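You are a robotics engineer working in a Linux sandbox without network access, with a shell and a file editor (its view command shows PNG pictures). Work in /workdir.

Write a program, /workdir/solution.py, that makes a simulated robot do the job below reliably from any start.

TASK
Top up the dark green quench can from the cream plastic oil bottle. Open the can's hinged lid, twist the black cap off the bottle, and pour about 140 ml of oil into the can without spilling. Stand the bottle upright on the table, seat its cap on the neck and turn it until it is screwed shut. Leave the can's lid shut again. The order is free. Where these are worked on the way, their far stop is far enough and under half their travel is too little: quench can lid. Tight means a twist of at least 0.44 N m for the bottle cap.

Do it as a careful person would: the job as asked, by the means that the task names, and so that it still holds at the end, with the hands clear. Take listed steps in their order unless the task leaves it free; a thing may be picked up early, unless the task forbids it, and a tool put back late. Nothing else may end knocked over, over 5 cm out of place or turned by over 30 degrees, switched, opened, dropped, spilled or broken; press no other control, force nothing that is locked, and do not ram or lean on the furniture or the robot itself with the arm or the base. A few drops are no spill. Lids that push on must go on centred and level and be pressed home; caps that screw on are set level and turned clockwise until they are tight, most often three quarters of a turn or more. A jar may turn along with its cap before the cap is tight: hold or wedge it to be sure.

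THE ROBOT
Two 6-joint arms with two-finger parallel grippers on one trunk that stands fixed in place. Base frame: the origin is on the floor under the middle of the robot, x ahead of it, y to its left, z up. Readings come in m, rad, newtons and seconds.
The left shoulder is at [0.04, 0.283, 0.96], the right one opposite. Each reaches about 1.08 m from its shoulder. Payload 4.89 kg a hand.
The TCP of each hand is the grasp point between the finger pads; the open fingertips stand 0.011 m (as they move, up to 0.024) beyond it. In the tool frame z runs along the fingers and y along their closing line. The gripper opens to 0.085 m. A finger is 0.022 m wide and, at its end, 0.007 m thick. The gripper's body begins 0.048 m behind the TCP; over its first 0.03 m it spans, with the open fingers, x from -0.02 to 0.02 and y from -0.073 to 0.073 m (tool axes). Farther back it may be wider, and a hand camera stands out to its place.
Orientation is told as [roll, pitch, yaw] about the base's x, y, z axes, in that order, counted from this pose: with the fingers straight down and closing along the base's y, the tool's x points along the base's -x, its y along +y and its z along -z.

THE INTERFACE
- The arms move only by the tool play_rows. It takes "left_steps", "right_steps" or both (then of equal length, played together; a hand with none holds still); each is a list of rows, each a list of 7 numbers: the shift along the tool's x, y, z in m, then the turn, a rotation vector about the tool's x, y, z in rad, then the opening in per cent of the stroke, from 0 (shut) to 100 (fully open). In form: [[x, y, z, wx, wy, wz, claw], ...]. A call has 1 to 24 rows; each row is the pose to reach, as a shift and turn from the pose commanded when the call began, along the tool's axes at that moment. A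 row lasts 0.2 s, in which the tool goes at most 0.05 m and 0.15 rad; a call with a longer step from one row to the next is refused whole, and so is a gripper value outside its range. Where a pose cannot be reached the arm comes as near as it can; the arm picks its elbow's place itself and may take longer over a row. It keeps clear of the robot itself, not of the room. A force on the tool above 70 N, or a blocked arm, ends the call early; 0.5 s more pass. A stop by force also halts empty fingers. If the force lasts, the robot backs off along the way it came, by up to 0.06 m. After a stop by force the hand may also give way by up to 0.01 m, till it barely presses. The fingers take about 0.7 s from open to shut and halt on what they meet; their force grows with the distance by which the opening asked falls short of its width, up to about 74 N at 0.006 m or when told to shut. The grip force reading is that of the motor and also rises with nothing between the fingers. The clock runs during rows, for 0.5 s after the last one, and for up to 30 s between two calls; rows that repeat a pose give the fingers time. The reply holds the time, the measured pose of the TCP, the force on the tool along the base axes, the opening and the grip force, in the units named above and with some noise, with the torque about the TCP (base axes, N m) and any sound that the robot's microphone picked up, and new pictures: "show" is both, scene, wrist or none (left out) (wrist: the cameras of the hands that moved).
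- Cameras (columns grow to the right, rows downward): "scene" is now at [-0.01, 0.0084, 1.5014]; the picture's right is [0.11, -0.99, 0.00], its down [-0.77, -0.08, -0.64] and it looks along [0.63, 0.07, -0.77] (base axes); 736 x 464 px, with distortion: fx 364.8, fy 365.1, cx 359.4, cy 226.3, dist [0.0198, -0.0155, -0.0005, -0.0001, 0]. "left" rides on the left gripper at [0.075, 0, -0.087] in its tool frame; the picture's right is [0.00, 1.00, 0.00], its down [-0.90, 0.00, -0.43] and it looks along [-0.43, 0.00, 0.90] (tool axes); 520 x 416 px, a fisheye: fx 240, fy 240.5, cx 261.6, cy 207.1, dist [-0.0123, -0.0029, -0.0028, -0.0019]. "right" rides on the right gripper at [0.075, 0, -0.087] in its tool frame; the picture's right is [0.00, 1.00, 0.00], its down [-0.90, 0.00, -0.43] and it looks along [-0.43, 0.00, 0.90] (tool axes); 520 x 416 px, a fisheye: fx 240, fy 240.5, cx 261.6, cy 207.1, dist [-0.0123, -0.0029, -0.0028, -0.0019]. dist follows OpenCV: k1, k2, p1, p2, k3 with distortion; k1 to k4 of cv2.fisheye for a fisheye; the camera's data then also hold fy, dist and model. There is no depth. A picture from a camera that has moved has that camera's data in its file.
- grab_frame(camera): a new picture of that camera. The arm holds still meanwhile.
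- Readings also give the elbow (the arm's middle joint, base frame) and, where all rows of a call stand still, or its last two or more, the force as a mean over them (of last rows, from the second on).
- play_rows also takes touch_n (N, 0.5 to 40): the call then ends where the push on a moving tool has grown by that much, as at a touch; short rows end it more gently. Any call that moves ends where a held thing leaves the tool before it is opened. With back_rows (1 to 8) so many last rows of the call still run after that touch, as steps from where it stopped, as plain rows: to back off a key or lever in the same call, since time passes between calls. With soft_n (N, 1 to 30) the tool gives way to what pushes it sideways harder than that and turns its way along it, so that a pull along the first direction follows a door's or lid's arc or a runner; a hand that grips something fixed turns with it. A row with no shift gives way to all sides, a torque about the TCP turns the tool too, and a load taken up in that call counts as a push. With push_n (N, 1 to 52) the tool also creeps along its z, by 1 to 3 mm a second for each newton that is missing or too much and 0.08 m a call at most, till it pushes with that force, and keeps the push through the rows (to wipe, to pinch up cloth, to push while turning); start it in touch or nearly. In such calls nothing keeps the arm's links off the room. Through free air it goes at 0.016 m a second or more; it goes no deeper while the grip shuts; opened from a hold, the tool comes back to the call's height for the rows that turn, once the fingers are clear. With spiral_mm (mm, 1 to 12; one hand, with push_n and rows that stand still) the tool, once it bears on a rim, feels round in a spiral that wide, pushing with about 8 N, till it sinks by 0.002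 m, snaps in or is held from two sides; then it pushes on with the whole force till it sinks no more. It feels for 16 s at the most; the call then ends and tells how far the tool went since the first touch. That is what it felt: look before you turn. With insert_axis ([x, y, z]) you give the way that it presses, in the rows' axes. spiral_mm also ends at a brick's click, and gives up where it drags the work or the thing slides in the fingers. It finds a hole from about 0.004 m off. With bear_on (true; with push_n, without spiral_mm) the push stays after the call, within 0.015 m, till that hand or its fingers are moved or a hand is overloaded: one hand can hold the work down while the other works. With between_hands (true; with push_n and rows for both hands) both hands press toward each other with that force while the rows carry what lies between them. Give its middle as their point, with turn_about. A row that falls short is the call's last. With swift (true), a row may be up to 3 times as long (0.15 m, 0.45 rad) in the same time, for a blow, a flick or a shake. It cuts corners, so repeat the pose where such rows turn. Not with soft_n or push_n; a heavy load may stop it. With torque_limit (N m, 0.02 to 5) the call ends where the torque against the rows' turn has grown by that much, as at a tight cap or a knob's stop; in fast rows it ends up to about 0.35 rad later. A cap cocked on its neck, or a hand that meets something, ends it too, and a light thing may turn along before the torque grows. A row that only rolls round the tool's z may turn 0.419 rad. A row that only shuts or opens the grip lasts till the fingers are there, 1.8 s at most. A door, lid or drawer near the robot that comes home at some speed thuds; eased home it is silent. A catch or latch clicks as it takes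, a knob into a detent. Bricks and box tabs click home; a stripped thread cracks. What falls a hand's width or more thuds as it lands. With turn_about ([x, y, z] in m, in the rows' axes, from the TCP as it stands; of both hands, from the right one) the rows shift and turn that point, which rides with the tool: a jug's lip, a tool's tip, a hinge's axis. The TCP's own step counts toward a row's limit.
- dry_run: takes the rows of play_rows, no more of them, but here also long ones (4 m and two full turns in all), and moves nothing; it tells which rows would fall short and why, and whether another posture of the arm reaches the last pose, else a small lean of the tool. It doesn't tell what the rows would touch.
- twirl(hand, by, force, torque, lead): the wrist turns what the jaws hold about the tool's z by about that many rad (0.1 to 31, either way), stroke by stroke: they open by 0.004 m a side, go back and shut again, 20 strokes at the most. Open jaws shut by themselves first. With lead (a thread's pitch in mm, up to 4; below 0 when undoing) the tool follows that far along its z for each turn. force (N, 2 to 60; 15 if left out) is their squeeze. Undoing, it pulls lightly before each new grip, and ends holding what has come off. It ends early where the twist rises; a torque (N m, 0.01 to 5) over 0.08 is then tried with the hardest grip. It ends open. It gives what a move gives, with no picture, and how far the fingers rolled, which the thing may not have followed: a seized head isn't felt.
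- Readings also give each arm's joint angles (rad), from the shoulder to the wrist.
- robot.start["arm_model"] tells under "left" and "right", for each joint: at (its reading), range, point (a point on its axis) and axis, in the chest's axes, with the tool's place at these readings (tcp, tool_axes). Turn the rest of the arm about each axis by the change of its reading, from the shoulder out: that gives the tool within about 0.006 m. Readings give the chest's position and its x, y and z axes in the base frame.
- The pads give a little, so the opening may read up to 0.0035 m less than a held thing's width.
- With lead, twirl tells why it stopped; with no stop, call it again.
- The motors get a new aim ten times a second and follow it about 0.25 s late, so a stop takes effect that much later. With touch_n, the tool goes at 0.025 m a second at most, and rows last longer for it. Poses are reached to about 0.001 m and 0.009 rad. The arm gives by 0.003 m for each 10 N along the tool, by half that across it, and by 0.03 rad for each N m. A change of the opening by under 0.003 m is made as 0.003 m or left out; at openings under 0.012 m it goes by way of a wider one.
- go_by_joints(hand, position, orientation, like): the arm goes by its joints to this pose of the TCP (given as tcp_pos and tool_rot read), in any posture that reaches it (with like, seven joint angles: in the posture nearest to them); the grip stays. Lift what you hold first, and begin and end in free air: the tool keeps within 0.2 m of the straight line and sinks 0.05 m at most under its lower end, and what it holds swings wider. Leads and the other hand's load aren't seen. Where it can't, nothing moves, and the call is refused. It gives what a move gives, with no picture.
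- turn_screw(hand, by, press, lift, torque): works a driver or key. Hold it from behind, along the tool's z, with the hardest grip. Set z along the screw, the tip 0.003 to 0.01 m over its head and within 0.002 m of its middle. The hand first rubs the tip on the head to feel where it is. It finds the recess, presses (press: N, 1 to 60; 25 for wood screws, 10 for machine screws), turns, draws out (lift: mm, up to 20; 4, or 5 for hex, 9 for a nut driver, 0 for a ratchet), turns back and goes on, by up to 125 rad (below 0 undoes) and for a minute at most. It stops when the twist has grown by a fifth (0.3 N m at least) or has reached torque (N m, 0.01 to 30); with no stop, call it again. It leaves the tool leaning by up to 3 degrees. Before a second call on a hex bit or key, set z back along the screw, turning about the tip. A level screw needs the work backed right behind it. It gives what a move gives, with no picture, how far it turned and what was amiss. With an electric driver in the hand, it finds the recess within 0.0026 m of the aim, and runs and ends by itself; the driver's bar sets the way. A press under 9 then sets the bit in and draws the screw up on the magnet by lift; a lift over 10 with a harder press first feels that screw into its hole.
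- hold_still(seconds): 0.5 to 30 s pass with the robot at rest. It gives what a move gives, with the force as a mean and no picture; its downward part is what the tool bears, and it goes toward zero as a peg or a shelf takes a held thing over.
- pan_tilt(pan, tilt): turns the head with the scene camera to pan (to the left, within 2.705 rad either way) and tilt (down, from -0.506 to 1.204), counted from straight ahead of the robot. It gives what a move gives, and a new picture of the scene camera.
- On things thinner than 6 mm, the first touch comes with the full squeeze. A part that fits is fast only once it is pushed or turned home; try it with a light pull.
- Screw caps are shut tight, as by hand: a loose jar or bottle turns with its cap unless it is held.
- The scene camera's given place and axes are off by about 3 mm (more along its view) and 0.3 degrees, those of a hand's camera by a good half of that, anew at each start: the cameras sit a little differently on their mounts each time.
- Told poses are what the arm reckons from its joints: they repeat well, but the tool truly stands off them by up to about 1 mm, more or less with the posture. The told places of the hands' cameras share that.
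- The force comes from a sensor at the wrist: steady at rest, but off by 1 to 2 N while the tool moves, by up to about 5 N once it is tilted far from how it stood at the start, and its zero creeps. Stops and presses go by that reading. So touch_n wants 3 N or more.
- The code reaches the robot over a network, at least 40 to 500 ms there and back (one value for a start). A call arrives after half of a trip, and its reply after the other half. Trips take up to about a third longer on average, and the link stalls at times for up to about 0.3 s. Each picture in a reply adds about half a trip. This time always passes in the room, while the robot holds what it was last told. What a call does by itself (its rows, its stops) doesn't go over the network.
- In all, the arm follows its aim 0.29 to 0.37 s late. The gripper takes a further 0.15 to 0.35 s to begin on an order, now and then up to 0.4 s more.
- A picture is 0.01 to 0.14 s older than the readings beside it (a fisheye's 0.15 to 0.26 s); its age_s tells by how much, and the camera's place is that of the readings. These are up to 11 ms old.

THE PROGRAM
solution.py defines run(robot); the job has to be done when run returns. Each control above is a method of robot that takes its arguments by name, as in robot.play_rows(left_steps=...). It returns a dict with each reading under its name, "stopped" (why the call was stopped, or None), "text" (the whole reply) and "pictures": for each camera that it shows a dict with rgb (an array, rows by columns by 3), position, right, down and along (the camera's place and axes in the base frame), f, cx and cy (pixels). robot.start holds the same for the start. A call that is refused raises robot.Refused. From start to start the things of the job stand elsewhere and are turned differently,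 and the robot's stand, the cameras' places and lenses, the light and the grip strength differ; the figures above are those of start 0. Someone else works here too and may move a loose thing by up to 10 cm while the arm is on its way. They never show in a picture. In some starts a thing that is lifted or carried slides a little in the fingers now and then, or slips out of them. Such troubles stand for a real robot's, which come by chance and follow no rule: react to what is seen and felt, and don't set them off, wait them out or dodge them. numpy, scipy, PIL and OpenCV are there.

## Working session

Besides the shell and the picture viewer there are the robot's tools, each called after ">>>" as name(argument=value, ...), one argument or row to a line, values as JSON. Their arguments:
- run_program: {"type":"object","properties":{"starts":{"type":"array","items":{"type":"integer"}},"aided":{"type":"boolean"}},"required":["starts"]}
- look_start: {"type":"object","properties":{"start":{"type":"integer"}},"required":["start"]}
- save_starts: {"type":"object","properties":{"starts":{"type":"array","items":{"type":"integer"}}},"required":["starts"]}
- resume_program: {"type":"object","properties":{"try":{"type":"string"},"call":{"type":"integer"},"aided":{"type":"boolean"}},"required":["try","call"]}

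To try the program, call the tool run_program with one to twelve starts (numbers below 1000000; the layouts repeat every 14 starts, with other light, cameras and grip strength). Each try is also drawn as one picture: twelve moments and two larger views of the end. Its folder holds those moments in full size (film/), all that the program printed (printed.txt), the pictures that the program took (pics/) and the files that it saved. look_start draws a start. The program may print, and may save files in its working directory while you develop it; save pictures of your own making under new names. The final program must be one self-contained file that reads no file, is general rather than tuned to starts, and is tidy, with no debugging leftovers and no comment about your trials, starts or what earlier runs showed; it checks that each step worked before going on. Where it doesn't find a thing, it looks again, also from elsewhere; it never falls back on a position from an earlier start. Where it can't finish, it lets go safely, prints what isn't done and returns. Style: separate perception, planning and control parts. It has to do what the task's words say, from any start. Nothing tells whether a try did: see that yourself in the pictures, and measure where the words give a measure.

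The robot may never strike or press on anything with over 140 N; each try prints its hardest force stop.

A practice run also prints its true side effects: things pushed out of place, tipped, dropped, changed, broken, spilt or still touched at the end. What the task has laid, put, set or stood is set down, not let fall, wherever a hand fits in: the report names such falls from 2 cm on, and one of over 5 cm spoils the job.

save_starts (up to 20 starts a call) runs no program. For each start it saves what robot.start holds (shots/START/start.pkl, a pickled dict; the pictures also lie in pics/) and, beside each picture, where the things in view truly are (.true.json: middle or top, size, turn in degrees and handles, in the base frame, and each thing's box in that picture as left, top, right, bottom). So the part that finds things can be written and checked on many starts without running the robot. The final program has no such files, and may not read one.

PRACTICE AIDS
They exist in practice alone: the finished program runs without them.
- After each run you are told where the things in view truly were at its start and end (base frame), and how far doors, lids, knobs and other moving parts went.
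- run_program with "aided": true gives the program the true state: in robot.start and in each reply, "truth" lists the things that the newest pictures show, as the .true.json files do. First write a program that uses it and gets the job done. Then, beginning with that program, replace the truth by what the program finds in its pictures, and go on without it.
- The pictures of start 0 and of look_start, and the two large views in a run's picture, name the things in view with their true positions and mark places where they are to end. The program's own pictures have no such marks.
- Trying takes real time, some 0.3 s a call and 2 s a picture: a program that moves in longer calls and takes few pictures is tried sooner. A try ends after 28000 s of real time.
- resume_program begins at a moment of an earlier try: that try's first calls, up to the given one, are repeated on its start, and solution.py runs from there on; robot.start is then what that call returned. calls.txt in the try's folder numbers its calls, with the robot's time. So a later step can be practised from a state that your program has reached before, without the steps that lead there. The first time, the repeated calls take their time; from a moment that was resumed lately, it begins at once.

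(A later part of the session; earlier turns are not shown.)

```bash
cd /workdir && cat src/b_see2.py
```

```text
TONES = np.array([[0.2, 0.2, 0.2], [-1.5, 3.0, -1.5], [1.5, 0.0, -1.5]]).T    # edges in light and in hue


def contrast(view, lines, gap):
    """How much of the lines runs between unlike colours `gap` pixels to either side, from 0 to 1."""
    parts = []
    for line in lines:
        uv, normal, inside = view.trace(line)
        step = (view.sample(uv + gap * normal) - view.sample(uv - gap * normal)) @ TONES
        parts.append(np.where(inside, np.tanh(np.linalg.norm(step, axis=-1) / 0.4), 0.3))
    return np.concatenate(parts, -1).mean(-1)


def nearest_edges(view, line, reach):
    """For each point of the line: the pixel of the clearest edge within reach, its normal, its weight."""
    uv, normal, inside = view.trace(line)
    offsets = np.arange(-reach - 2, reach + 2.01, 0.25)
    tones = view.sample(uv[:, None] + offsets[:, None] * normal[:, None]) @ TONES
    slope = gaussian_filter1d(gaussian_filter1d(tones, 0.8, axis=0), 2.0, axis=1, order=1, mode="nearest")
    strength = 4 * np.linalg.norm(slope, axis=-1)
    peak = (strength >= np.roll(strength, 1, 1)) & (strength >= np.roll(strength, -1, 1)) & (np.abs(offsets) <= reach)
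    strength = np.tanh(strength * peak / 0.15)
    best = np.argmax(strength * np.exp(-0.5 * (offsets / reach) ** 2), 1)
    return uv + offsets[best, None] * normal, normal, inside * np.minimum(2 * strength[np.arange(len(uv)), best], 1)


def fit_outline(view, outline, guess, leeway, reaches=(6, 3, 2)):
    """The values, within about `leeway` of the guess, that lay outline(values) on the picture's edges.

    An outline is a list of lines in space. Also returns the share of it that has an edge within a pixel.
    """
    def misses(steps):
        return np.sum((view.pixels(np.concatenate(outline(guess + steps * leeway)))[0] - edges) * normals, -1)

    guess, leeway, steps = np.asarray(guess, float), np.asarray(leeway, float), np.zeros(len(guess))
    for reach in reaches:
        found = [nearest_edges(view, line, reach) for line in outline(guess + steps * leeway)]
        edges, normals, weights = (np.concatenate(part) for part in zip(*found))
        steps = least_squares(lambda steps: np.append(weights * misses(steps), steps / 2), steps,
                              loss="cauchy", f_scale=reach / 4, max_nfev=12).x
    return guess + steps * leeway, np.sum((np.abs(misses(steps)) < 1) & (weights > 0.5)) / max(np.sum(weights > 0), 20)


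def arc(centre, axes, radius, count, half_span=np.pi):
    """Points of a circle in the plane of the first two axes, to either side of the first."""
    return centre + radius * heading(np.linspace(-half_span, half_span, count)) @ axes.T


def square_grid(reach, step):
    ticks = np.arange(-reach, reach + 1e-9, step)
    return np.stack(np.meshgrid(ticks, ticks), -1).reshape(-1, 2)


def slide_over(view, lines, reach, bonus):
    """The level shift within reach that lays the lines on edges best; `bonus` adds to each shift's score."""
    def score(shifts):
        shifts = at_height(shifts, 0.0)[:, None]
        return contrast(view, [line[::2] + shifts for line in lines], 3.0) + bonus(shifts)

    return best_place(score, square_grid(reach, 0.003), 0.003)[0]


def can_outline(can, eye):
    """The lid's edge, the hinge's pin, and the knob or the rim, whichever shows."""
    axes = can.lid_axes
    beside = PIN_RADIUS * unit(np.cross(can.pivot - eye, axes[:, 1]))
    pin = can.pivot + np.outer(np.linspace(-0.8, 0.8, 8), PIN_HALF * axes[:, 1])
    ends = [can.pivot + s * PIN_HALF * axes[:, 1] + np.outer(np.linspace(-0.5, 0.5, 4), beside) for s in (-1, 1)]
    edge = arc(can.lid_centre, axes * [-1, 1, 1], LID_RADIUS, 80, 2.8)
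    facing = np.sum((edge - can.lid_centre) * (edge - eye), -1) * ((eye - edge) @ axes[:, 2])
    lines = [edge + np.outer(np.sign(facing), LID_HALF * axes[:, 2]), pin + beside, pin - beside] + ends
    if can.angle > 0.5:
        return lines + [rim_outline(can)]
    return lines + [arc(can.knob, frame(eye - can.knob, axes[:, 0]), KNOB_RADIUS, 32)]


def rim_outline(can):
    return arc(at_height(can.xy, RIM_Z), frame(UP, -heading(can.hinge)), CAN_RADIUS, 80, 2.8)


def segment(a, b, count):
    """Points along a straight edge, short of its corners."""
    return np.add(a, np.outer(np.linspace(0.15, 0.85, count), np.subtract(b, a)))


def finger_outline(hand):
    """The light strip on each of the fully open fingers, and the far edges of its pad."""
    lines, tip, root = [], 0.0088, -0.0259
    for side in (-1, 1):
        inner, outer, pad = side * np.array([0.0441, 0.0497, 0.0416])
        a, b, c, d = ((0.0109, y, z) for y, z in ((inner, root), (inner, tip), (outer, tip), (outer, root)))
        e, f, g = (0.0109, pad, tip), (-0.0084, pad, tip), (-0.0084, pad, root)
        lines += [place(hand, segment(*edge)) for edge in
                  ((a, b, 12), (d, c, 12), (b, c, 4), (a, d, 4), (e, f, 6), (f, g, 10))]
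    return lines


def see_mount(view, hand):
    """Where a hand's camera truly sits in the tool's axes, judged by the open fingers; None if unclear."""
    lines = finger_outline(hand)
    inner, outer = (np.concatenate(lines[k::6]) for k in (0, 1))
    ticks = np.arange(-7, 8) / 1000
    shifts = (np.column_stack(combinations(ticks, ticks, 2 * ticks)) @ view.axes.T)[:, None]
    strip, pad = (brightness(view.colours(outer + k * (inner - outer) + shifts)) for k in (0.5, 1.5))
    rough = shifts[np.argmax(share(strip - pad, 0.5) + 2 * contrast(view, [line + shifts for line in lines], 1.5)), 0]
    shift, support = fit_outline(view, lambda by: [line + by for line in lines], rough, np.full(3, 0.003), (3, 2, 2))
    return place(np.linalg.inv(hand), view.eye - shift) if support > 0.8 else None


def fit_can(view, can):
    """The can near this guess, and the support for it. A shut lid is taken to stay shut."""
    values, support = fit_outline(view, lambda v: can_outline(Can(v[:2], v[2], v[3]), view.eye),
                                  [*can.xy, can.hinge, can.angle], [0.005, 0.005, 0.1, 0.1 * (can.angle > 0)])
    return Can(values[:2], wrap(values[2]), values[3]), support


def off_table(table, points):
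    return table.margin(points)[:, 0] < 0.03


def fit_shut_can(view, table, near):
    """The best fit of the can with its lid shut, seen from above, as far from a place as it may have been moved."""
    edge, inner = (arc(at_height(near, LID_Z), np.eye(3), r, n) for r, n in ((LID_RADIUS, 64), (0.044, 12)))
    xy = near + slide_over(view, [edge], MOVED_BY, lambda by: 0.3 * share(greenness(view.colours(inner + by)), 0.15)
                           - off_table(table, near + by[..., :2]))
    cans = [Can(xy, hinge) for hinge in np.radians(np.arange(0, 360, 2))]
    return fit_can(view, max(cans, key=lambda can: contrast(view, can_outline(can, view.eye)[1:], 2.0)))


def fit_open_can(view, table, can, reach):
    """The best fit of the can with its lid open, within reach of where it was."""
    lines = can_outline(can.opened(can.angle or LID_STOP), view.eye)
    xy = can.xy + slide_over(view, [lines[0], lines[-1]], reach, lambda by: -1.0 * off_table(table, can.xy + by[..., :2]))
    cans = [Can(xy, can.hinge + by, angle) for by, angle in
            zip(*combinations(3 * reach * np.linspace(-1, 1, 15), np.radians(np.arange(75, 106, 2))))]
    return fit_can(view, max(cans, key=lambda can: contrast(view, can_outline(can, view.eye)[:1], 3.0)))


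def see_can(view, table, can):
    """The can near where it was, seen from above with its lid shut or open; None if it is not there."""
    found, support = fit_shut_can(view, table, can.xy)
    if support > 0.72:
        return found
    found, support = max((fit_open_can(view, table, can, reach) for reach in (0.0, MOVED_BY)), key=lambda fit: fit[1])
    return found if support > 0.52 else None


def can_is_there(view, table, can, least_support):
    """Whether a partial view from the side fits the open can at its place, and nowhere else clearly better."""
    found, support = max(fit_can(view, can), fit_open_can(view, table, can, MOVED_BY), key=lambda fit: fit[1])
    return support > least_support if norm(found.xy - can.xy) < 0.012 else support < 0.55 - least_support


def bottle_outline(pose, eye, capped, standing):
    """Flanks, neck ring and top of bottles at these poses (origin at the foot, z up the axis)."""
    local = place(np.linalg.inv(pose), eye)[..., None, :]
    towards, distance = np.arctan2(local[..., 1], local[..., 0]), np.hypot(local[..., 0], local[..., 1])

    def line(angles, radii, heights):
        return place(pose[..., None, :, :], np.reshape(radii, (-1, 1)) * heading(towards + angles)
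                     + np.outer(heights, UP))

    def flanks(heights, count, radius=None):
        radii = bottle_radius(heights) if radius is None else (radius, radius)
        slope = (radii[1] - radii[0]) / (heights[1] - heights[0])
        h, r = np.linspace(*heights, count), np.linspace(*radii, count)
        angles = np.arccos(np.clip((r - slope * (h - local[..., 2])) / distance, -1, 1))
        return [line(side * angles, r, h) for side in (-1, 1)]

    def hoop(height, radius, count=10, far=0.0):
        return line(np.linspace(-1.1, 1.1, count) + np.pi * far, radius, height)

    top, top_radius = (CAP_TOP, CAP_RADIUS) if capped else (BOTTLE_HEIGHT, MOUTH_RADIUS)
    lines = flanks((0.02, 0.128), 24) if standing else flanks((0.112, 0.13), 6)
    lines += flanks((0.144, 0.17), 12) + flanks((0.188, 0.196), 6, top_radius)
    lines += [hoop(top, top_radius, far=local[..., 2] > top), hoop(RING_BOTTOM, RING_RADIUS)]
    lines.append(hoop(CAP_BOTTOM, CAP_RADIUS) if capped else hoop(RING_TOP, RING_RADIUS))
    return lines + [hoop(0.004, BOTTLE_RADIUS - 0.001, 16)] * standing


def likeliest_bottle(view, poses, capped, standing):
    """Of these poses, the one whose outline lies on edges and is creamier inside than outside."""
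    lines = bottle_outline(poses, view.eye, capped, standing)
    left, right = (np.concatenate(lines[k:4:2], -2) for k in (0, 1))
    inward = 0.0015 * unit(right - left)
    step = np.concatenate([view.colours(left + inward) - view.colours(left - inward),
                           view.colours(right - inward) - view.colours(right + inward)], -2)
    return np.argmax(contrast(view, lines, 2.5) + 0.5 * share(brightness(step) + 2 * redness(step), 0.5))


def see_standing_bottle(view, near, reach, capped):
    """The place of the bottle that stands within reach of `near`, seen from the side; None if it is not there."""
    def upright(xy):
        return pose_at(at_height(xy, TABLE_Z), np.eye(3))

    for span, step in ((reach, 0.005), (0.01, 0.002)):
        places = near + square_grid(span, step)
        near = places[likeliest_bottle(view, upright(places), capped, True)]
    xy, support = fit_outline(view, lambda xy: bottle_outline(upright(xy), view.eye, capped, True), near, [0.005] * 2)
    return xy if support > 0.55 else None


def see_held_bottle(view, hand, capped):
    """The bottle's pose in the axes of the hand that is round it; None if it is not there."""
    def in_hand(values):
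        """From the neck ring's place, and the bottle's pitch and roll about it."""
        axes = spin(1, values[..., 3]) @ spin(2, values[..., 4]) @ frame([1, 0, 0], [0, 0, 1])
        return pose_at(values[..., :3] - RING_BOTTOM * axes[..., 2], axes)

    guess = np.array([RING_BOTTOM - GRIP_HEIGHT, 0.0, 0.0, 0.0, 0.0])
    rough = np.arange(-0.07, 0.013, 0.002), [-0.004, 0.0, 0.004], np.arange(-0.03, 0.031, 0.006), [0.0], [0.0]
    fine = np.arange(-2, 3) * 0.001, [-0.002, 0.0, 0.002], np.arange(-2, 3) * 0.003, np.arange(-7, 8) * 0.04, [0.0]
    for steps in (rough, fine):
        tries = guess + np.column_stack(combinations(*steps))
        guess = tries[likeliest_bottle(view, hand @ in_hand(tries), capped, False)]
    values, support = fit_outline(view, lambda v: bottle_outline(hand @ in_hand(v), view.eye, capped, False),
                                  guess, [0.003, 0.002, 0.004, 0.08, 0.01])
    return in_hand(values) if support > 0.55 else None


def see_bottle_top(view, near, capped):
    """The place of the cap, or of the open mouth, seen from straight above; None if it is not there."""
    height, radius = (CAP_TOP, CAP_RADIUS - 0.0005) if capped else (RING_BOTTOM, MOUTH_BORE)

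    def circle(xy, r=radius):
        return arc(at_height(xy, TABLE_Z + height), np.eye(3), r, 48)

    def darker_inside(by):
        return share(brightness(view.colours(circle(near, radius + 0.0012) + by)
                                - view.colours(circle(near, radius - 0.003) + by)), 0.8)

    guess = near + slide_over(view, [circle(near)], 0.03, darker_inside)
    xy, support = fit_outline(view, lambda xy: [circle(xy)], guess, [0.003] * 2, (4, 2, 2))
    return xy if support > 0.6 and darker_inside(at_height(xy - near, 0.0)) > 0.5 else None


def see_cap_gap(view, bottle):
    """How much bare neck shows between the ring and the cap, for a bottle at this pose seen from the side."""
    foot, axis, step = bottle[:3, 3], bottle[:3, 2], 0.0002
    heights = np.arange(RING_BOTTOM - 0.004, BOTTLE_HEIGHT, step)
    front = arc(foot, frame(axis, view.eye - foot), MOUTH_RADIUS, 11, 0.8)
    light = np.nan_to_num(brightness(view.colours(front + heights[:, None, None] * axis)))
    bright = light > (light.max(0) + light.min(0)) / 2
    edges_passed = np.cumsum(np.diff(bright, axis=0, prepend=True), 0)
    return step * float(np.median(np.sum(edges_passed == 2, 0)))


def see_oil_depth(view, can):
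    """How far below the rim the oil meets the can's far wall; None if that line is unclear."""
    centre, step, band = at_height(can.xy, RIM_Z), 0.00025, 10
    axes = frame(UP, centre - view.eye)

    def green_step(radius, depths, sign):
        """Where the green wall begins or ends, how clearly, and at which bearings that shows."""
        points = arc(centre, axes, radius, 90, 0.9) - depths[:, None, None] * UP
        crossing = points + (view.eye - points) * (RIM_Z - points[..., 2:]) / (view.eye[2] - points[..., 2:])
        hidden = (np.linalg.norm(crossing - centre, axis=-1) > CAN_BORE - 0.002) & (depths[:, None] > 0.008)
        green = np.where(hidden | ~bearings, np.nan, view.colours(points) @ [-0.5, 1.0, -0.5])
        bands = sliding_window_view(green, band, 0).mean(-1)
        rise = sign * (bands[band:] - bands[:-band])
        score = share(rise, 0.25)
        best = np.argmax(score)
        peak = np.maximum(score - 0.7 * score[best], 0) * (np.abs(np.arange(len(score)) - best) < band) + 1e-12
        return (np.average(depths[band:band + len(score)], weights=peak), score[best], np.isfinite(rise[best]))

    bearings = np.ones(90, bool)
    oil, clearness, bearings = green_step(CAN_BORE, np.arange(0.001, 0.09, step), -1)
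    rim, rim_clearness, _ = green_step(CAN_RADIUS, np.arange(-0.008, 0.008, step), 1)
    return oil - rim if min(clearness, 2 * rim_clearness) > 0.05 else None
```

```bash
cd /workdir && cat src/c_plan.py
```

```text
# ======================================================================================
# Planning. "Ease" is clearance or joint room over the amount wished for: 1 is comfortable,
# 0 is a collision or a limit.
# ======================================================================================

CARRY_LIFT = 0.055
CAP_GRIP_Z = TABLE_Z + CAP_TOP + 0.008
KNOB_OPENING, CAP_OPENING = 0.047, 0.06
KNOB_STANDOFF, BOTTLE_STANDOFF = 0.05, 0.11
MOST_TILT = np.radians(112)
ML_PER_DEGREE, FLOW_LAG = 19.0, 5.0      # oil that a further tilt frees, and the seconds it takes to run out
RIPPLE_ML = 12.0                         # how much too high the level looks while oil falls on it
LEAST_EASE = 0.3
BAR_AT, BAR_RADIUS, BAR_HEIGHT = np.array([-0.095, -0.365]), 0.04, 0.16     # leans on the table's right end


def cylinder_distance(points, middle, axis, radius, half_length):
    offset = points - middle
    along = offset @ axis
    radial = np.sqrt(np.maximum(np.sum(offset ** 2, -1) - along ** 2, 0.0)) - radius
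    axial = np.abs(along) - half_length
    return np.hypot(np.maximum(radial, 0), np.maximum(axial, 0)) + np.minimum(np.maximum(radial, axial), 0)


def standing_distance(points, xy, radius, height):
    return cylinder_distance(points, at_height(xy, TABLE_Z), UP, radius, height)


@dataclass
class World:
    """What the arms have to keep clear of."""
    table: Table = None
    tins: list = field(default_factory=list)
    can: Can = None
    bottle: object = None           # its place, or None while it is carried
    spheres: object = None          # the other arm: centres and radii
    knob: bool = True

    def distance(self, points):
        height, table, can = points[..., 2] - TABLE_Z, self.table, self.can
        parts = [height]
        if table is not None:
            to_back = TABLE_HALF[0] - table.local(points)[..., 0]
            beam = np.hypot(np.maximum(to_back + 0.02, 0), np.maximum(np.abs(height - 0.465) - 0.06, 0))
            bar = standing_distance(points, table.centre + BAR_AT @ table.axes, BAR_RADIUS, BAR_HEIGHT)
            parts += [to_back + 0.06, beam, bar]
        if can is not None:
            parts += [standing_distance(points, can.xy, CAN_RADIUS, RIM_Z - TABLE_Z),
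                      cylinder_distance(points, can.lid_centre, can.lid_axes[:, 2], LID_RADIUS, LID_HALF)]
        parts += [standing_distance(points, tin, 0.048, 0.035) for tin in self.tins]
        if self.knob and can is not None:
            parts.append(np.linalg.norm(points - can.knob, axis=-1) - KNOB_RADIUS)
        if self.bottle is not None:
            parts += [standing_distance(points, self.bottle, r, h) for r, h in ((0.035, 0.14), (0.02, CAP_TOP))]
        if self.spheres is not None:
            centres, radii = self.spheres
            parts.append((cdist(points.reshape(-1, 3), centres) - radii).min(-1).reshape(points.shape[:-1]) - 0.015)
        return np.min(parts, 0)


def hand_outline(opening, loaded):
    """Spheres round the hand, and the bottle in it: x, y, z, radius, clearance wished for."""
    half, tip = opening / 2, 0.012 - 0.013 * (opening / FULL_OPENING) ** 2
    spheres = [(0, 0, -0.068, 0.02, 0.012), (0.082, 0, -0.1, 0.023, 0.02), (0.055, 0, -0.113, 0.018, 0.02),
               (-0.043, 0, -0.102, 0.026, 0.02)] + [(0, 0, z, 0.042, 0.02) for z in (-0.115, -0.15, -0.19)]
    for side in (-1, 1):
        spheres += [(0, side * (half + 0.005), z, 0.012, 0.009) for z in (tip, tip - 0.014, tip - 0.028)]
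        spheres += [(0, side * (half + 0.012), -0.038, 0.017, 0.015), (0, side * 0.035, -0.085, 0.022, 0.02),
                    (0, side * (0.042 + 0.28 * half), -0.063, 0.021, 0.02)]
    if loaded:
        spheres += [(h - GRIP_HEIGHT, 0, 0, r, 0.012) for h, r in
                    ((0.02, 0.04), (0.055, 0.036), (0.09, 0.036), (0.122, 0.035), (0.155, 0.024), (0.185, 0.018))]
    return np.array(spheres)


class Body:
    """One arm's kinematics and outline. Joint vectors have seven entries, the third unused.

    A level grip with the camera on top needs the wrist flipped: its sixth entry is then negative.
    """
    UPPER, FORE, SIDE, WRIST, HAND = 0.425, 0.392, 0.134, 0.1, 0.2421

    def __init__(self, side, start):
        model = start["arm_model"][side]
        self.sign = 1.0 if side == "left" else -1.0
        self.base = np.add(model["point"][0], start["chest position"])
        self.limits = np.array(model["range"], float)

    def forward(self, q):
        """Tool poses, and points along the arm from the upper arm to the wrist."""
        swing = spin(2, -self.sign * q[..., 0])
        inward = -self.sign * self.SIDE * swing[..., 1]
        elbow = self.base + self.UPPER * (swing @ spin(1, q[..., 1]))[..., 2]
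        wrist = elbow + self.FORE * (swing @ spin(1, q[..., 1] + q[..., 3]))[..., 2]
        axes = swing @ spin(1, q[..., 1] + q[..., 3] - q[..., 4])
        flange = wrist + inward + self.WRIST * axes[..., 0]
        axes = axes @ spin(0, self.sign * (q[..., 5] - np.pi / 2)) @ spin(2, self.sign * q[..., 6]) @ TOOL_DOWN
        points = [self.base + inward + (elbow - self.base) * k for k in (0.5, 0.75, 1.0)]
        points += [elbow + (wrist - elbow) * k for k in np.linspace(0, 1, 6)]
        points += [wrist + inward / 2, wrist + inward, flange]
        return pose_at(flange + self.HAND * axes[..., 2], axes), np.stack(points, -2)

    def inverse(self, pose, flipped):
        """Joint vectors for poses; NaN where out of reach."""
        axes, s = pose[..., :3, :3], self.sign
        flange = pose[..., :3, 3] - self.HAND * axes[..., 2] - self.base
        with np.errstate(invalid="ignore"):
            swing = np.arctan2(flange[..., 1], flange[..., 0]) + s * np.arcsin(
                self.SIDE / np.hypot(flange[..., 0], flange[..., 1]))
            axes = spin(2, -swing) @ axes
            z, flip = axes[..., 2], -1.0 if flipped else 1.0
            bend = flip * np.arccos(np.clip(-s * z[..., 1], -1, 1))
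            pitch = np.arctan2(-flip * z[..., 0], -flip * z[..., 2])
            out = np.sum(flange * heading(swing), -1) - self.WRIST * np.cos(pitch)
            up = flange[..., 2] + self.WRIST * np.sin(pitch)
            elbow = np.arccos((out ** 2 + up ** 2 - self.UPPER ** 2 - self.FORE ** 2) / (2 * self.UPPER * self.FORE))
        lean = np.arctan2(out, up) - np.arctan2(self.FORE * np.sin(elbow), self.UPPER + self.FORE * np.cos(elbow))
        roll = spin(0, s * (np.pi / 2 - bend)) @ spin(1, -pitch) @ axes @ TOOL_DOWN
        return np.stack([-s * swing, lean, 0 * lean, elbow, wrap(lean + elbow - pitch - 1.8) + 1.8, bend,
                         s * np.arctan2(roll[..., 1, 0], roll[..., 0, 0])], -1)

    def outline(self, q, opening, loaded=False):
        """Centres, radii and wished clearances of spheres round the arm; the hand's come last."""
        pose, links = self.forward(q)
        hand = hand_outline(opening, loaded)
        centres = np.concatenate([links, place(pose[..., None, :, :], hand[:, :3])], -2)
        return centres, np.append(np.full(12, 0.06), hand[:, 3]), np.append(np.full(12, 0.035), hand[:, 4])

    def ease(self, q, world, opening, loaded=False):
        """The least of joint room, distance from singular postures and clearance, at most 1."""
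        room = np.delete(np.minimum(q - self.limits[:, 0], self.limits[:, 1] - q), 2, -1).min(-1) / 0.2
        ease = np.nan_to_num(np.min([room, q[..., 3] / 0.4 - 0.2, np.abs(np.sin(q[..., 5])) / 0.4], 0), nan=-1.0)
        ease, fit = np.minimum(ease, 1.0), ease > 0
        if fit.any():
            centres, radii, wished = self.outline(q[fit], opening, loaded)
            clear = world.distance(centres) - radii
            clear[:, 8:] = np.minimum(clear[:, 8:], centres[:, 8:, 0] - radii[8:] - 0.14)
            own = np.linalg.norm(centres[:, 12:19, None] - centres[:, None, 4:9], axis=-1).min(-1)
            clear[:, 12:19] = np.minimum(clear[:, 12:19], own - radii[12:19] - 0.05)
            ease[fit] = np.minimum(ease[fit], (clear / wished).min(-1))
        return ease

    def path_ease(self, poses, flipped, world, opening, loaded=False):
        """Ease of paths given as poses [path, step]; `world` may be a list with one for each step."""
        q = self.inverse(poses, flipped)
        worlds = world if isinstance(world, list) else [world] * q.shape[1]
        ease = np.where(np.abs(np.diff(q, axis=1)).max((1, 2), initial=0.0) < 2.0, 1.0, -1.0)
        ease[np.isnan(q).any((1, 2))] = -1.0
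        for step, surroundings in enumerate(worlds):
            fit = ease > 0
            ease[fit] = np.minimum(ease[fit], self.ease(q[fit, step], surroundings, opening, loaded))
        return ease


def choose(ease, cost, what):
    """Index of the choice with the most ease less cost, and that value."""
    value = np.where(ease >= LEAST_EASE, ease - cost, -np.inf)
    if not np.isfinite(value).any():
        raise Trouble(f"no clear way to {what}")
    return int(np.argmax(value)), float(value.max())


def best_plan(plans, what):
    """Of plans that end with their value, the best."""
    if not plans:
        raise Trouble(f"no clear way to {what}")
    return max(plans, key=lambda plan: plan[-1])


def plan_route(body, world, start, goal, opening, loaded):
    """Joint vectors to pass from start to goal (in one posture), by raised corners where needed."""
    def corners(q):
        pose = body.forward(q)[0]
        up, back = combinations([0.0, 0.05, 0.12, 0.22], [0.0, 0.08, 0.18])
        inward = unit(at_height(body.base - pose[:3, 3], 0.0))
        return body.inverse(shifted(pose, np.outer(up, UP) + np.outer(back, inward)), q[5] < 0)

    def legs(a, b, samples):
        q = a[..., None, :] + np.linspace(0, 1, samples)[:, None] * (b - a)[..., None, :]
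        return body.ease(q, world, opening, loaded).min(-1), np.nan_to_num(np.linalg.norm(b - a, axis=-1))

    def settled(ease):
        return np.where(ease >= ends - 0.05, 1.0, ease - max(0.0, min(ends - LEAST_EASE, 0.1)))

    ends = body.ease(np.array([start, goal]), world, opening, loaded).min()
    if settled(legs(start, goal, 40)[0]) == 1.0:
        return [start, goal]
    first, last = corners(start)[:, None], corners(goal)[None]
    parts = [legs(start, first, 12), legs(first, last, 36), legs(last, goal, 12)]
    ease = settled(np.minimum(np.minimum(parts[0][0], parts[1][0]), parts[2][0]))
    best, _ = choose(ease.ravel(), 0.05 * sum(length for _, length in parts).ravel(), "move the arm there")
    i, j = np.unravel_index(best, ease.shape)
    return [start, first[i, 0], last[0, j], goal]


def hanging(point, yaw):
    """Fingers down, the camera on the side of this bearing."""
    return pose_at(point, frame(-UP, heading(yaw)))


def level(point, facing):
    """Fingers level towards this bearing, the camera on top."""
    return pose_at(point, frame(heading(facing), UP))


def rest_pose(body, flipped):
    """High up near the robot, out of the other arm's way; the wrist is flipped here."""
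    joints = [-0.4, -0.3, 0, 1.9, 0.03, -0.8, 0] if flipped else [-0.45, -0.3, 0, 1.5, 1.2, np.pi / 2, -0.45]
    return body.forward(np.array(joints, float))[0]


def plan_view(body, world, target, distance):
    """A pose from which the hand's camera looks down at the target as steeply as it can."""
    lean, side, yaw = combinations([0.0, 0.2, 0.4, 0.6], [-0.8, 0.0, 0.8], np.radians(np.arange(0, 360, 30)))
    home = bearing(body.base - target)
    sight = np.sin(lean)[:, None] * heading(home + side) + np.outer(np.cos(lean), UP)
    axes = frame(-sight, heading(home + yaw)) @ spin(1, CAMERA_TILT - 0.2)
    poses = pose_at(target + distance * sight - axes @ CAMERA_AT, axes)
    best, value = choose(body.path_ease(poses[:, None], False, world, FULL_OPENING),
                         0.4 * lean + 0.02 * np.abs(wrap(yaw)) + 0.01 * np.abs(side), "look from above")
    return poses[best], value - 0.1 * norm(body.base - target)


@dataclass
class KnobGrip:
    """The hand's attitude to the lid: turned about the lid's normal, and pivoting on the knob."""
    twist: object
    lean_shut: object
    lean_open: object
    widest: float

    def pose(self, can):
        lean = self.lean_shut + (self.lean_open - self.lean_shut) * can.angle / self.widest
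        axes = can.lid_axes @ spin(2, self.twist) @ spin(1, lean) @ TOOL_DOWN
        return backed(pose_at(can.knob, axes), 0.008)


def plan_swing(body, world, widest):
    """How to hold the knob so that the hand can follow the lid between shut and this angle."""
    twist, shut, wide = (np.radians(a) for a in
                         combinations(np.arange(-180, 180, 10), np.arange(-60, 61, 20), np.arange(-115, 116, 2.5)))
    cans = [world.can.opened(a) for a in np.linspace(widest, 0, 7)]
    worlds = [replace(world, can=can, knob=False) for can in cans[:1] + cans + cans[-1:]]
    end = KnobGrip(twist, shut, wide, widest).pose(cans[0])
    fit = body.ease(body.inverse(end, False), worlds[0], KNOB_OPENING) >= LEAST_EASE
    twist, shut, wide = twist[fit], shut[fit], wide[fit]
    path = [KnobGrip(twist, shut, wide, widest).pose(can) for can in cans]
    path = np.stack([backed(path[0], KNOB_STANDOFF)] + path + [backed(path[-1], KNOB_STANDOFF)], 1)
    slant = np.arccos(np.clip(-path[:, :, 2, 2], -1, 1)).max(1)
    cost = 0.08 * np.abs(np.sin(twist)) + 0.04 * (np.abs(shut) + np.abs(wide) + np.abs(wide - shut)) + 0.1 * slant
    best, value = choose(body.path_ease(path, False, worlds, KNOB_OPENING), cost, "swing the lid")
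    return KnobGrip(twist[best], shut[best], wide[best], widest), value


def plan_opening(body, world):
    """The swing that opens the lid to its stop or, out of reach of that, to where it stays up by itself."""
    plans = []
    for widest, penalty in zip(np.radians([103.5, 95, 92, 89, 86]), (0.0, 0.3, 0.32, 0.38, 0.5)):
        with suppress(Trouble):
            if widest > np.radians(100):
                plan_swing(body, world, LID_STOP + np.radians(0.5))
            grip, value = plan_swing(body, world, widest)
            plans.append((grip, value - penalty))
            if value > 0.5:
                break
    return best_plan(plans, "swing the lid")


def plan_closing(body, world):
    return plan_swing(body, world, world.can.angle)


def holding_ease(body, world, places, facings):
    """Ease of coming to a standing bottle from the side, and of lifting it."""
    grips = level(at_height(places, TABLE_Z + GRIP_HEIGHT), facings)
    free = replace(world, bottle=None)
    way_in = np.stack([backed(grips, d) for d in (BOTTLE_STANDOFF, BOTTLE_STANDOFF / 2, 0.0)], 1)
    return np.minimum(body.path_ease(way_in, True, free, FULL_OPENING),
                      body.path_ease(shifted(grips, CARRY_LIFT * UP)[:, None], True, free, FULL_OPENING, True))


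def awkwardness(body, places, facings):
    """How far a level hand points away from straight out of its arm."""
    out = np.asarray(places)[..., :2] - body.base[:2]
    return np.abs(wrap(facings - np.arctan2(out[..., 1], out[..., 0])))


def plan_grasp(body, world):
    """The bearing along which to take the bottle."""
    facings = np.radians(np.arange(-110, 111, 5))
    best, value = choose(holding_ease(body, world, world.bottle, facings),
                         0.1 * awkwardness(body, world.bottle, facings), "reach the bottle")
    return facings[best], value


def cap_views(xy, yaw):
    """Two poses, a quarter turn apart, with the camera straight above this place."""
    yaws = np.stack([yaw - np.pi / 4, yaw + np.pi / 4], -1)
    return hanging(at_height(xy, CAP_GRIP_Z + 0.055)[..., None, :] - CAMERA_AT[0] * heading(yaws), yaws)


def middle_yaw(body, xy):
    """The yaw of a hanging hand at which its last joint is in the middle of its range."""
    return np.pi - body.sign * body.inverse(hanging(at_height(xy, CAP_GRIP_Z), np.pi), False)[..., 6]


def plan_bench(holder, turner, world):
    """Where and along which bearing one hand holds the standing bottle while the other turns its cap."""
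    places = world.table.grid(0.03, 0.07)
    if world.bottle is not None:
        places = np.vstack([world.bottle, places])
    start = places[0] if world.bottle is not None else world.can.xy
    free = replace(world, bottle=None)
    yaw = np.nan_to_num(middle_yaw(turner, places))
    turns = hanging(at_height(places, CAP_GRIP_Z)[:, None], yaw[:, None] + np.linspace(-2.4, 2.4, 7))
    ease = np.minimum(turner.path_ease(turns, False, free, CAP_OPENING),
                      turner.path_ease(cap_views(places, yaw), False, free, FULL_OPENING))
    ease = np.minimum(ease, (standing_distance(at_height(places, TABLE_Z), world.can.xy, 0.085, 1.0) - 0.035) / 0.04)
    for tin in world.tins:
        ease = np.minimum(ease, (np.linalg.norm(places - tin, axis=-1) - 0.08) / 0.03)
    index, facings = combinations(np.flatnonzero(ease >= LEAST_EASE), np.radians(np.arange(-90, 91, 10)))
    if not len(index):
        raise Trouble("no room to work on the cap")
    carry = np.linalg.norm(places[index] - start, axis=-1)
    ease = np.minimum(ease[index], holding_ease(holder, world, places[index], facings))
    cost = 0.1 * awkwardness(holder, places[index], facings) + 0.4 * carry + 0.08 * (carry > 0)
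    for _ in range(len(index)):
        best, value = choose(ease, cost, "work on the cap with both hands")
        xy, facing = places[index[best]], facings[best]
        held = holder.outline(holder.inverse(level(at_height(xy, TABLE_Z + GRIP_HEIGHT), facing), True), FULL_OPENING)
        beside = turner.path_ease(cap_views(xy, yaw[index[best]])[None], False,
                                  replace(free, spheres=held[:2]), FULL_OPENING)[0]
        if beside >= ease[best] - 0.1:
            return xy, facing, value
        ease[best] = beside
    raise Trouble("no room to work on the cap")


def plan_handling(holder, turner, world):
    """The bench (place and bearing) and the bearing of the first grasp, if this holder can also pour."""
    xy, facing, value = plan_bench(holder, turner, world)
    grasp, ease = (facing, 1.0) if norm(xy - world.bottle) == 0.0 else plan_grasp(holder, world)
    return (xy, facing), grasp, value + ease + plan_pour(holder, world)[1]


def standing_hand(xy, facing, grip):
    """The pose of a hand with the bottle at `grip` in its axes, when that stands upright on the table."""
    return pose_at(at_height(xy, TABLE_Z), frame(UP, heading(facing))) @ np.linalg.inv(grip)


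@dataclass
class Pour:
    """The level hand points along `facing` and rolls one way or the other (`sense`), from a raised start."""
    facing: object
    sense: object
    raised: object
    TILTS = np.radians([0, 40, 55, 70, 90, 115])
    LIP_BACK = [0.115, 0.028, 0.022, 0.018, 0.015, 0.012]       # from the can's axis
    LIP_OVER = [0.12, 0.1, 0.08, 0.058, 0.04, 0.03]           # above its rim

    def pose(self, can_xy, tilt, mouth=(BOTTLE_HEIGHT - GRIP_HEIGHT, 0.0, 0.0)):
        """The hand's pose at this tilt, for a bottle whose mouth lies at `mouth` in the tool's axes."""
        upright = frame(heading(self.facing), UP)
        sense = np.asarray(self.sense, float)[..., None]
        over = np.interp(tilt, self.TILTS, self.LIP_OVER) + self.raised * max(np.cos(tilt), 0.0) ** 1.5
        lip = (at_height(can_xy, RIM_Z) + np.multiply.outer(over, UP)
               - np.interp(tilt, self.TILTS, self.LIP_BACK) * sense * upright[..., 1])
        axes = upright @ spin(2, self.sense * tilt)
        return pose_at(place(pose_at(lip, axes), -(mouth + sense * [0.0, MOUTH_RADIUS, 0.0])), axes)

    def lookout(self, can_xy):
        """A pose short of the can, with the bottle upright, from which the camera sees the rim."""
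        return shifted(backed(self.pose(can_xy, 0.0), 0.08), 0.03 * UP)


def plan_pour(body, world):
    facings, senses, raised = combinations(np.radians(np.arange(-100, 101, 5)), [-1.0, 1.0], np.arange(4) * 0.05)
    ways, xy = Pour(facings, senses, raised), world.can.xy
    path = np.stack([ways.lookout(xy)] + [ways.pose(xy, t) for t in np.linspace(0, MOST_TILT, 12)], 1)
    across = np.cos(facings - senses * np.pi / 2 - world.can.hinge)
    cost = 0.1 * awkwardness(body, path[:, -1, :3, 3], facings) + 0.05 * (1 - across) + 1.5 * raised
    best, value = choose(body.path_ease(path, True, replace(world, bottle=None), 0.07, True), cost, "pour")
    return Pour(facings[best], senses[best], raised[best]), value


def pour_sweep(body, start, pour, can_xy):
    """Centres and radii of the spheres that an arm sweeps on its way from a pose to the end of the pour."""
    poses = [start, pour.lookout(can_xy)] + [pour.pose(can_xy, tilt) for tilt in np.linspace(0, MOST_TILT, 4)]
    q = body.inverse(np.array(poses), True)
    centres, radii, _ = body.outline(np.concatenate([np.linspace(q[0], q[1], 6), q[2:]]), 0.07, True)
    return centres.reshape(-1, 3), np.tile(radii, len(centres))


def plan_wait(body, world, busy):
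    """Where the hand with the cap waits over the table, clear of the spheres that the other arm sweeps."""
    places = world.table.grid(0.05, 0.07)
    index, height = combinations(np.arange(len(places)), [0.08, 0.2, 0.32, 0.45])
    poses = hanging(at_height(places[index], TABLE_Z + height), np.nan_to_num(middle_yaw(body, places[index])))
    ease = body.path_ease(poses[:, None], False, replace(world, spheres=(busy[0], busy[1] + 0.04)), 0.04)
    ease = np.minimum(ease, np.linalg.norm(places[index] - world.can.xy, axis=-1) / 0.14)
    if ease.max() < 0.8:
        return rest_pose(body, False)
    return poses[choose(ease, 0.5 * height - 0.3 * np.minimum(world.table.margin(places[index]), 0.15), "wait")[0]]


def plan_tilt_step(log, settled):
    """How much farther to tilt, or None when it is time to tilt back.

    The log holds times and the ml that the level showed; `settled` is what was in before it began.
    """
    times, shown = np.transpose(log)
    if shown.max() < 8.0:
        return np.radians(2.2)
    poured = np.maximum.accumulate(np.maximum(shown - RIPPLE_ML, settled))
    beats = min(len(log) - 1, 2)
    span = times[-1] - times[-1 - beats]
    rate = (poured[-1] - poured[-1 - beats]) / span if beats else 0.0
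    missing = TARGET_ML - poured[-1]
    if missing - (span / 4 + 1.0) * rate < 1.5:
        return None
    return np.radians(np.clip(0.5 * (missing - FLOW_LAG * rate) / ML_PER_DEGREE, 0.2 * (rate < 1.2), 1.4))
```

```bash
cd /workdir && cat src/d_control.py dev/spy.py dev/sub.py
```

```text
# ======================================================================================
# Control
# ======================================================================================

ROWS_A_CALL = 20


class Link:
    """The robot and its latest readings."""

    def __init__(self, robot):
        self.robot, self.readings = robot, robot.start

    def call(self, name, **arguments):
        try:
            reply = getattr(self.robot, name)(**arguments)
        except self.robot.Refused as refusal:
            raise Trouble(f"{name} was refused: {refusal}") from refusal
        if "left_tcp_pos" in reply:
            self.readings = reply
        return reply

    def wait(self, seconds=0.5):
        self.call("hold_still", seconds=seconds)

    def picture(self, camera):
        self.wait()
        return self.call("grab_frame", camera=camera)["pictures"][camera]


class Arm:
    def __init__(self, link, side):
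        self.link, self.side = link, side
        self.body = Body(side, link.readings)
        self.aim = self.pose                 # the pose last commanded
        self.opening = FULL_OPENING          # the opening last commanded
        self.mount = None                    # the camera's true place in the tool's axes
        self.view_of(link.readings["pictures"][side])

    def reading(self, name):
        return np.asarray(self.link.readings[f"{self.side}_{name}"], float)

    @property
    def pose(self):
        return pose_at(self.reading("tcp_pos"), from_rpy(self.reading("tool_rot")))

    @property
    def joints(self):
        return self.reading("joint angles")

    @property
    def flipped(self):
        return self.joints[5] < 0

    @property
    def width(self):
        return float(self.reading("grip_width"))

    @property
    def holding(self):
        return self.opening == 0.0 and self.width > 0.01

    def spheres(self):
        return self.body.outline(self.joints, self.width, self.holding and self.flipped)[:2]

    def view_of(self, picture):
        view = View(picture)
        if self.mount is None and self.width > FULL_OPENING - 0.001:
            self.mount = see_mount(view, self.pose)
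        return view if self.mount is None else view.seen_from(place(self.pose, self.mount))

    def look(self):
        return self.view_of(self.link.picture(self.side))

    def glance(self, pose):
        """A small step and a picture in one call."""
        stopped = self.play(self.line(pose, 0.01) + [pose] * 2, show="wrist")
        if stopped:
            raise Trouble(f"the {self.side} arm was stopped ({stopped})")
        return self.view_of(self.link.readings["pictures"][self.side])

    def play(self, poses, opening=None, **options):
        """Go through the poses, one a row. Returns why the robot stopped early, or None."""
        if opening is not None:
            self.opening = opening
        claw = float(np.clip(100 * self.opening / FULL_OPENING, 0, 100))
        for first in range(0, len(poses), ROWS_A_CALL):
            part = np.asarray(poses[first:first + ROWS_A_CALL])
            steps = np.linalg.inv(self.aim) @ part
            rows = np.column_stack([steps[:, :3, 3], turn_of(steps[:, :3, :3]), np.full(len(part), claw)])
            stopped = self.link.call("play_rows", **{f"{self.side}_steps": rows.tolist()}, **options)["stopped"]
            self.aim = part[-1]
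            if stopped or "push_n" in options:
                self.recover_aim()
            if stopped:
                return stopped
        return None

    def recover_aim(self):
        """After the robot has changed the commanded pose by itself, take it from the readings."""
        pose = self.pose
        if pose[:3, 2] @ self.aim[:3, 2] > np.cos(0.025):
            pose[:3, :3] = frame(self.aim[:3, 2], pose[:3, 0])
        self.aim = pose

    def follow(self, poses, opening=None, **options):
        """Go through the poses and make sure of having arrived."""
        stopped = self.play(poses, opening, **options)
        if not stopped and not self.is_at(poses[-1]):
            self.link.wait(1.0)
        if stopped or not self.is_at(poses[-1]):
            self.recover_aim()
            raise Trouble(f"the {self.side} arm did not get there ({stopped or 'it fell short'})")

    def is_at(self, pose):
        miss = np.linalg.inv(pose) @ self.pose
        return norm(miss[:3, 3]) < 0.015 and norm(turn_of(miss[:3, :3])) < 0.05

    def line(self, goal, step):
        """Poses along the straight way to the goal, about `step` apart."""
        shift, swing = goal[:3, 3] - self.aim[:3, 3], turn_of(self.aim[:3, :3].T @ goal[:3, :3])
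        count = int(max(norm(shift), norm(swing) / 3) / step) + 1
        return [pose_at(self.aim[:3, 3] + k * shift, self.aim[:3, :3] @ turn(k * swing))
                for k in np.arange(1, count + 1) / count]

    def move(self, goal, step=0.02, opening=None, **options):
        self.follow(self.line(goal, step), opening, **options)

    def feel_down(self, lowest, force):
        """Go down towards a pose until something is touched; tells whether it was."""
        return self.play(self.line(lowest, 0.002), touch_n=force) is not None

    def trim(self, goal):
        """Take out what the arm lags behind its aim, so that it truly stands at the goal."""
        for _ in range(2):
            self.link.wait()
            self.play(self.line(goal @ np.linalg.inv(self.pose) @ self.aim, 0.01))

    def set_opening(self, opening):
        self.play([self.aim] * 4, opening)
        self.link.wait()

    def withdraw(self, opening, distance):
        """Let go and draw back along the fingers."""
        self.set_opening(opening)
        self.move(backed(self.aim, distance))

    def travel(self, goal, flipped, world, opening=None, loaded=False, step=0.044):
        """Go to a pose along a clear way, flipping the wrist at the resting place if need be."""
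        if flipped != self.flipped:
            self.travel(rest_pose(self.body, self.flipped), self.flipped, world, opening)
            self.flip()
        end = self.body.inverse(goal, flipped)
        if np.isnan(end).any():
            raise Trouble(f"out of the {self.side} arm's reach")
        corners = np.array(plan_route(self.body, world, self.joints, end, max(self.width, opening or 0.0), loaded))
        fine = np.concatenate([np.linspace(a, b, 100, endpoint=False) for a, b in zip(corners, corners[1:])] + [[end]])
        poses = self.body.forward(fine)[0]
        poses = poses + (self.aim - poses[0]) * np.linspace(1, 0, len(poses))[:, None, None] * [0, 0, 0, 1]
        hops = np.linalg.inv(poses[:-1]) @ poses[1:]
        covered = np.cumsum(np.maximum(np.linalg.norm(hops[:, :3, 3], axis=1),
                                       np.linalg.norm(turn_of(hops[:, :3, :3]), axis=1) / 2.8))
        marks = np.linspace(0, covered[-1], int(covered[-1] / (0.9 * step)) + 2)[1:-1]
        self.follow(list(poses[np.searchsorted(covered, marks) + 1]) + [goal], opening)
        if norm(self.pose[:3, 3] - goal[:3, 3]) > 0.002:
            self.recover_aim()
            self.move(goal)

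    def flip(self):
        flipped = not self.flipped
        goal = rest_pose(self.body, flipped)
        self.link.call("go_by_joints", hand=self.side, position=goal[:3, 3].tolist(),
                       orientation=to_rpy(goal[:3, :3]).tolist(), like=self.body.inverse(goal, flipped).tolist())
        self.aim = goal
        if self.flipped != flipped or not self.is_at(goal):
            self.recover_aim()
            raise Trouble(f"the {self.side} wrist did not flip")

    def twirl(self, **arguments):
        """Turn what the fingers hold until the robot stops by itself; returns why it did."""
        for _ in range(3):
            stopped = self.link.call("twirl", hand=self.side, **arguments)["stopped"]
            self.link.wait()
            self.recover_aim()
            if stopped:
                return stopped
        return "it turns on and on"




# ---- development only ----
import pickle, functools, traceback, time as _time
np.set_printoptions(precision=1, suppress=True, linewidth=200)
SAVED, TRUTH, CLOCK, LAST = [], {}, [0.0, 0], {}
def _note(r):
    t = r.get('truth') or []
    for x in (t['things'] if isinstance(t, dict) else t): TRUTH[x['name']] = x
    if 'time_s' in r: CLOCK[0] = r['time_s']
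def _log(*a): print('   #%d %.0fs' % (CLOCK[1], CLOCK[0]), *a)
_call = Link.call
def _spy(self, name, **kw):
    r = _call(self, name, **kw); CLOCK[1] += 1; _note(r)
    lines = [l for l in r['text'].split('\n') if not l.startswith(('left_', 'right_', 'chest', 'head', 'left joints', 'right joints', 'time_s'))]
    if lines and name != 'grab_frame' and (r.get('stopped') or name == 'twirl' or 'hear' in r['text'] or 'spiral_mm' in kw): _log('[%s]' % name, lines)
    if name == 'play_rows':
        for s in ('left', 'right'):
            if norm(r[s + '_ft_force']) > 10: _log('FORCE', s, np.array(r[s + '_ft_force']))
    if name == 'grab_frame' and kw['camera'] == 'scene': SAVED.append(dict(label='scene', pic=r['pictures']['scene'], T=dict(TRUTH), side='scene', call=CLOCK[1]))
    return r
Link.call = _spy
_view_of = Arm.view_of
def _view(self, picture):
    v = _view_of(self, picture)
    label = '/'.join(f.name for f in traceback.extract_stack()[-5:-1] if f.name not in ('look', 'glance', 'wrapped', 'attempt', '<lambda>'))
    SAVED.append(dict(label=label, pic=picture, T=dict(TRUTH), pose=self.pose, side=self.side, width=self.width, mount=self.mount, call=CLOCK[1], time=CLOCK[0])); LAST['arm'] = self
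    return v
Arm.view_of = _view
def _true(name): return np.array(TRUTH[name]['centre']) if name in TRUTH else np.full(3, np.nan)
def _true_can():
    if 'quench can lid' not in TRUTH or 'oil quench can' not in TRUTH: return Can([np.nan] * 2)
    lid = TRUTH['quench can lid']; h = bearing(np.cross(lid['axis'], UP))
    if heading(h)[:2] @ (np.array(lid['pivot'][:2]) - _true('oil quench can')[:2]) < 0: h += np.pi
    return Can(np.array(lid['pivot'][:2]) - HINGE_OUT * heading(h)[:2], h, np.radians(lid['now']))
def _watch(name, tell):
    f = globals()[name]
    def wrapped(*a):
        r = f(*a)
        caller = [x.name for x in traceback.extract_stack()]
        if r is None or not ('dose' in caller and name in ('see_held_bottle', 'see_oil_depth')): _log(name, 'NONE' if r is None else tell(r, *a), *(['%.0f' % a[0][-1][1]] if name == 'plan_tilt_step' and r is None else []))
        return r
    globals()[name] = wrapped
_B = 'quenching oil bottle'
_watch('see_can', lambda r, *a: (str(1000 * (r.xy - _true_can().xy)), 'hinge %.1f angle %.1f true %.1f' % tuple(np.degrees([wrap(r.hinge - _true_can().hinge), r.angle, _true_can().angle]))))
_watch('spot_bottle', lambda r, *a: '%s at %s' % (1000 * (r - _true(_B)[:2]), 1000 * r))
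_watch('spot_can', lambda r, *a: '%s at %s' % (1000 * (r - _true_can().xy), 1000 * r))
_watch('see_standing_bottle', lambda r, *a: 1000 * (r - _true(_B)[:2]))
_watch('see_bottle_top', lambda r, *a: '%s cap in hand %s tilt %s' % (1000 * (r - _true(_B)[:2]), 1000 * place(np.linalg.inv(LAST['arm'].pose), _true('bottle cap')), TRUTH.get('bottle cap', {}).get('tilt')))
_watch('see_held_bottle', lambda r, v, hand, c: 'grip %s pitch %.1f err %s' % (1000 * place(r, GRIP_HEIGHT * UP), np.degrees(r[2, 2]), 1000 * (place(hand @ r, .099 * UP) - _true(_B))))
_watch('see_cap_gap', lambda r, *a: '%.1f cap %s' % (1000 * r, 1000 * (_true('bottle cap') - _true(_B))))
_watch('see_oil_depth', lambda r, *a: '%.2f' % (1000 * r))
_watch('plan_tilt_step', lambda r, log, s: 'ml %.0f step %.2f' % (log[-1][1], np.degrees(r)))
_attempt = attempt
def attempt(name, *a): _log('==', name); return _attempt(name, *a)
_run = run
def run(robot):
    _note(robot.start)
    try: _run(robot)
    finally: pickle.dump(SAVED, open('spy.pkl', 'wb'))
def sub(path, pairs):
    s=open(path).read()
    for a,b in pairs:
        assert s.count(a)==1,(path,a,s.count(a))
        s=s.replace(a,b)
    open(path,'w').write(s)
```

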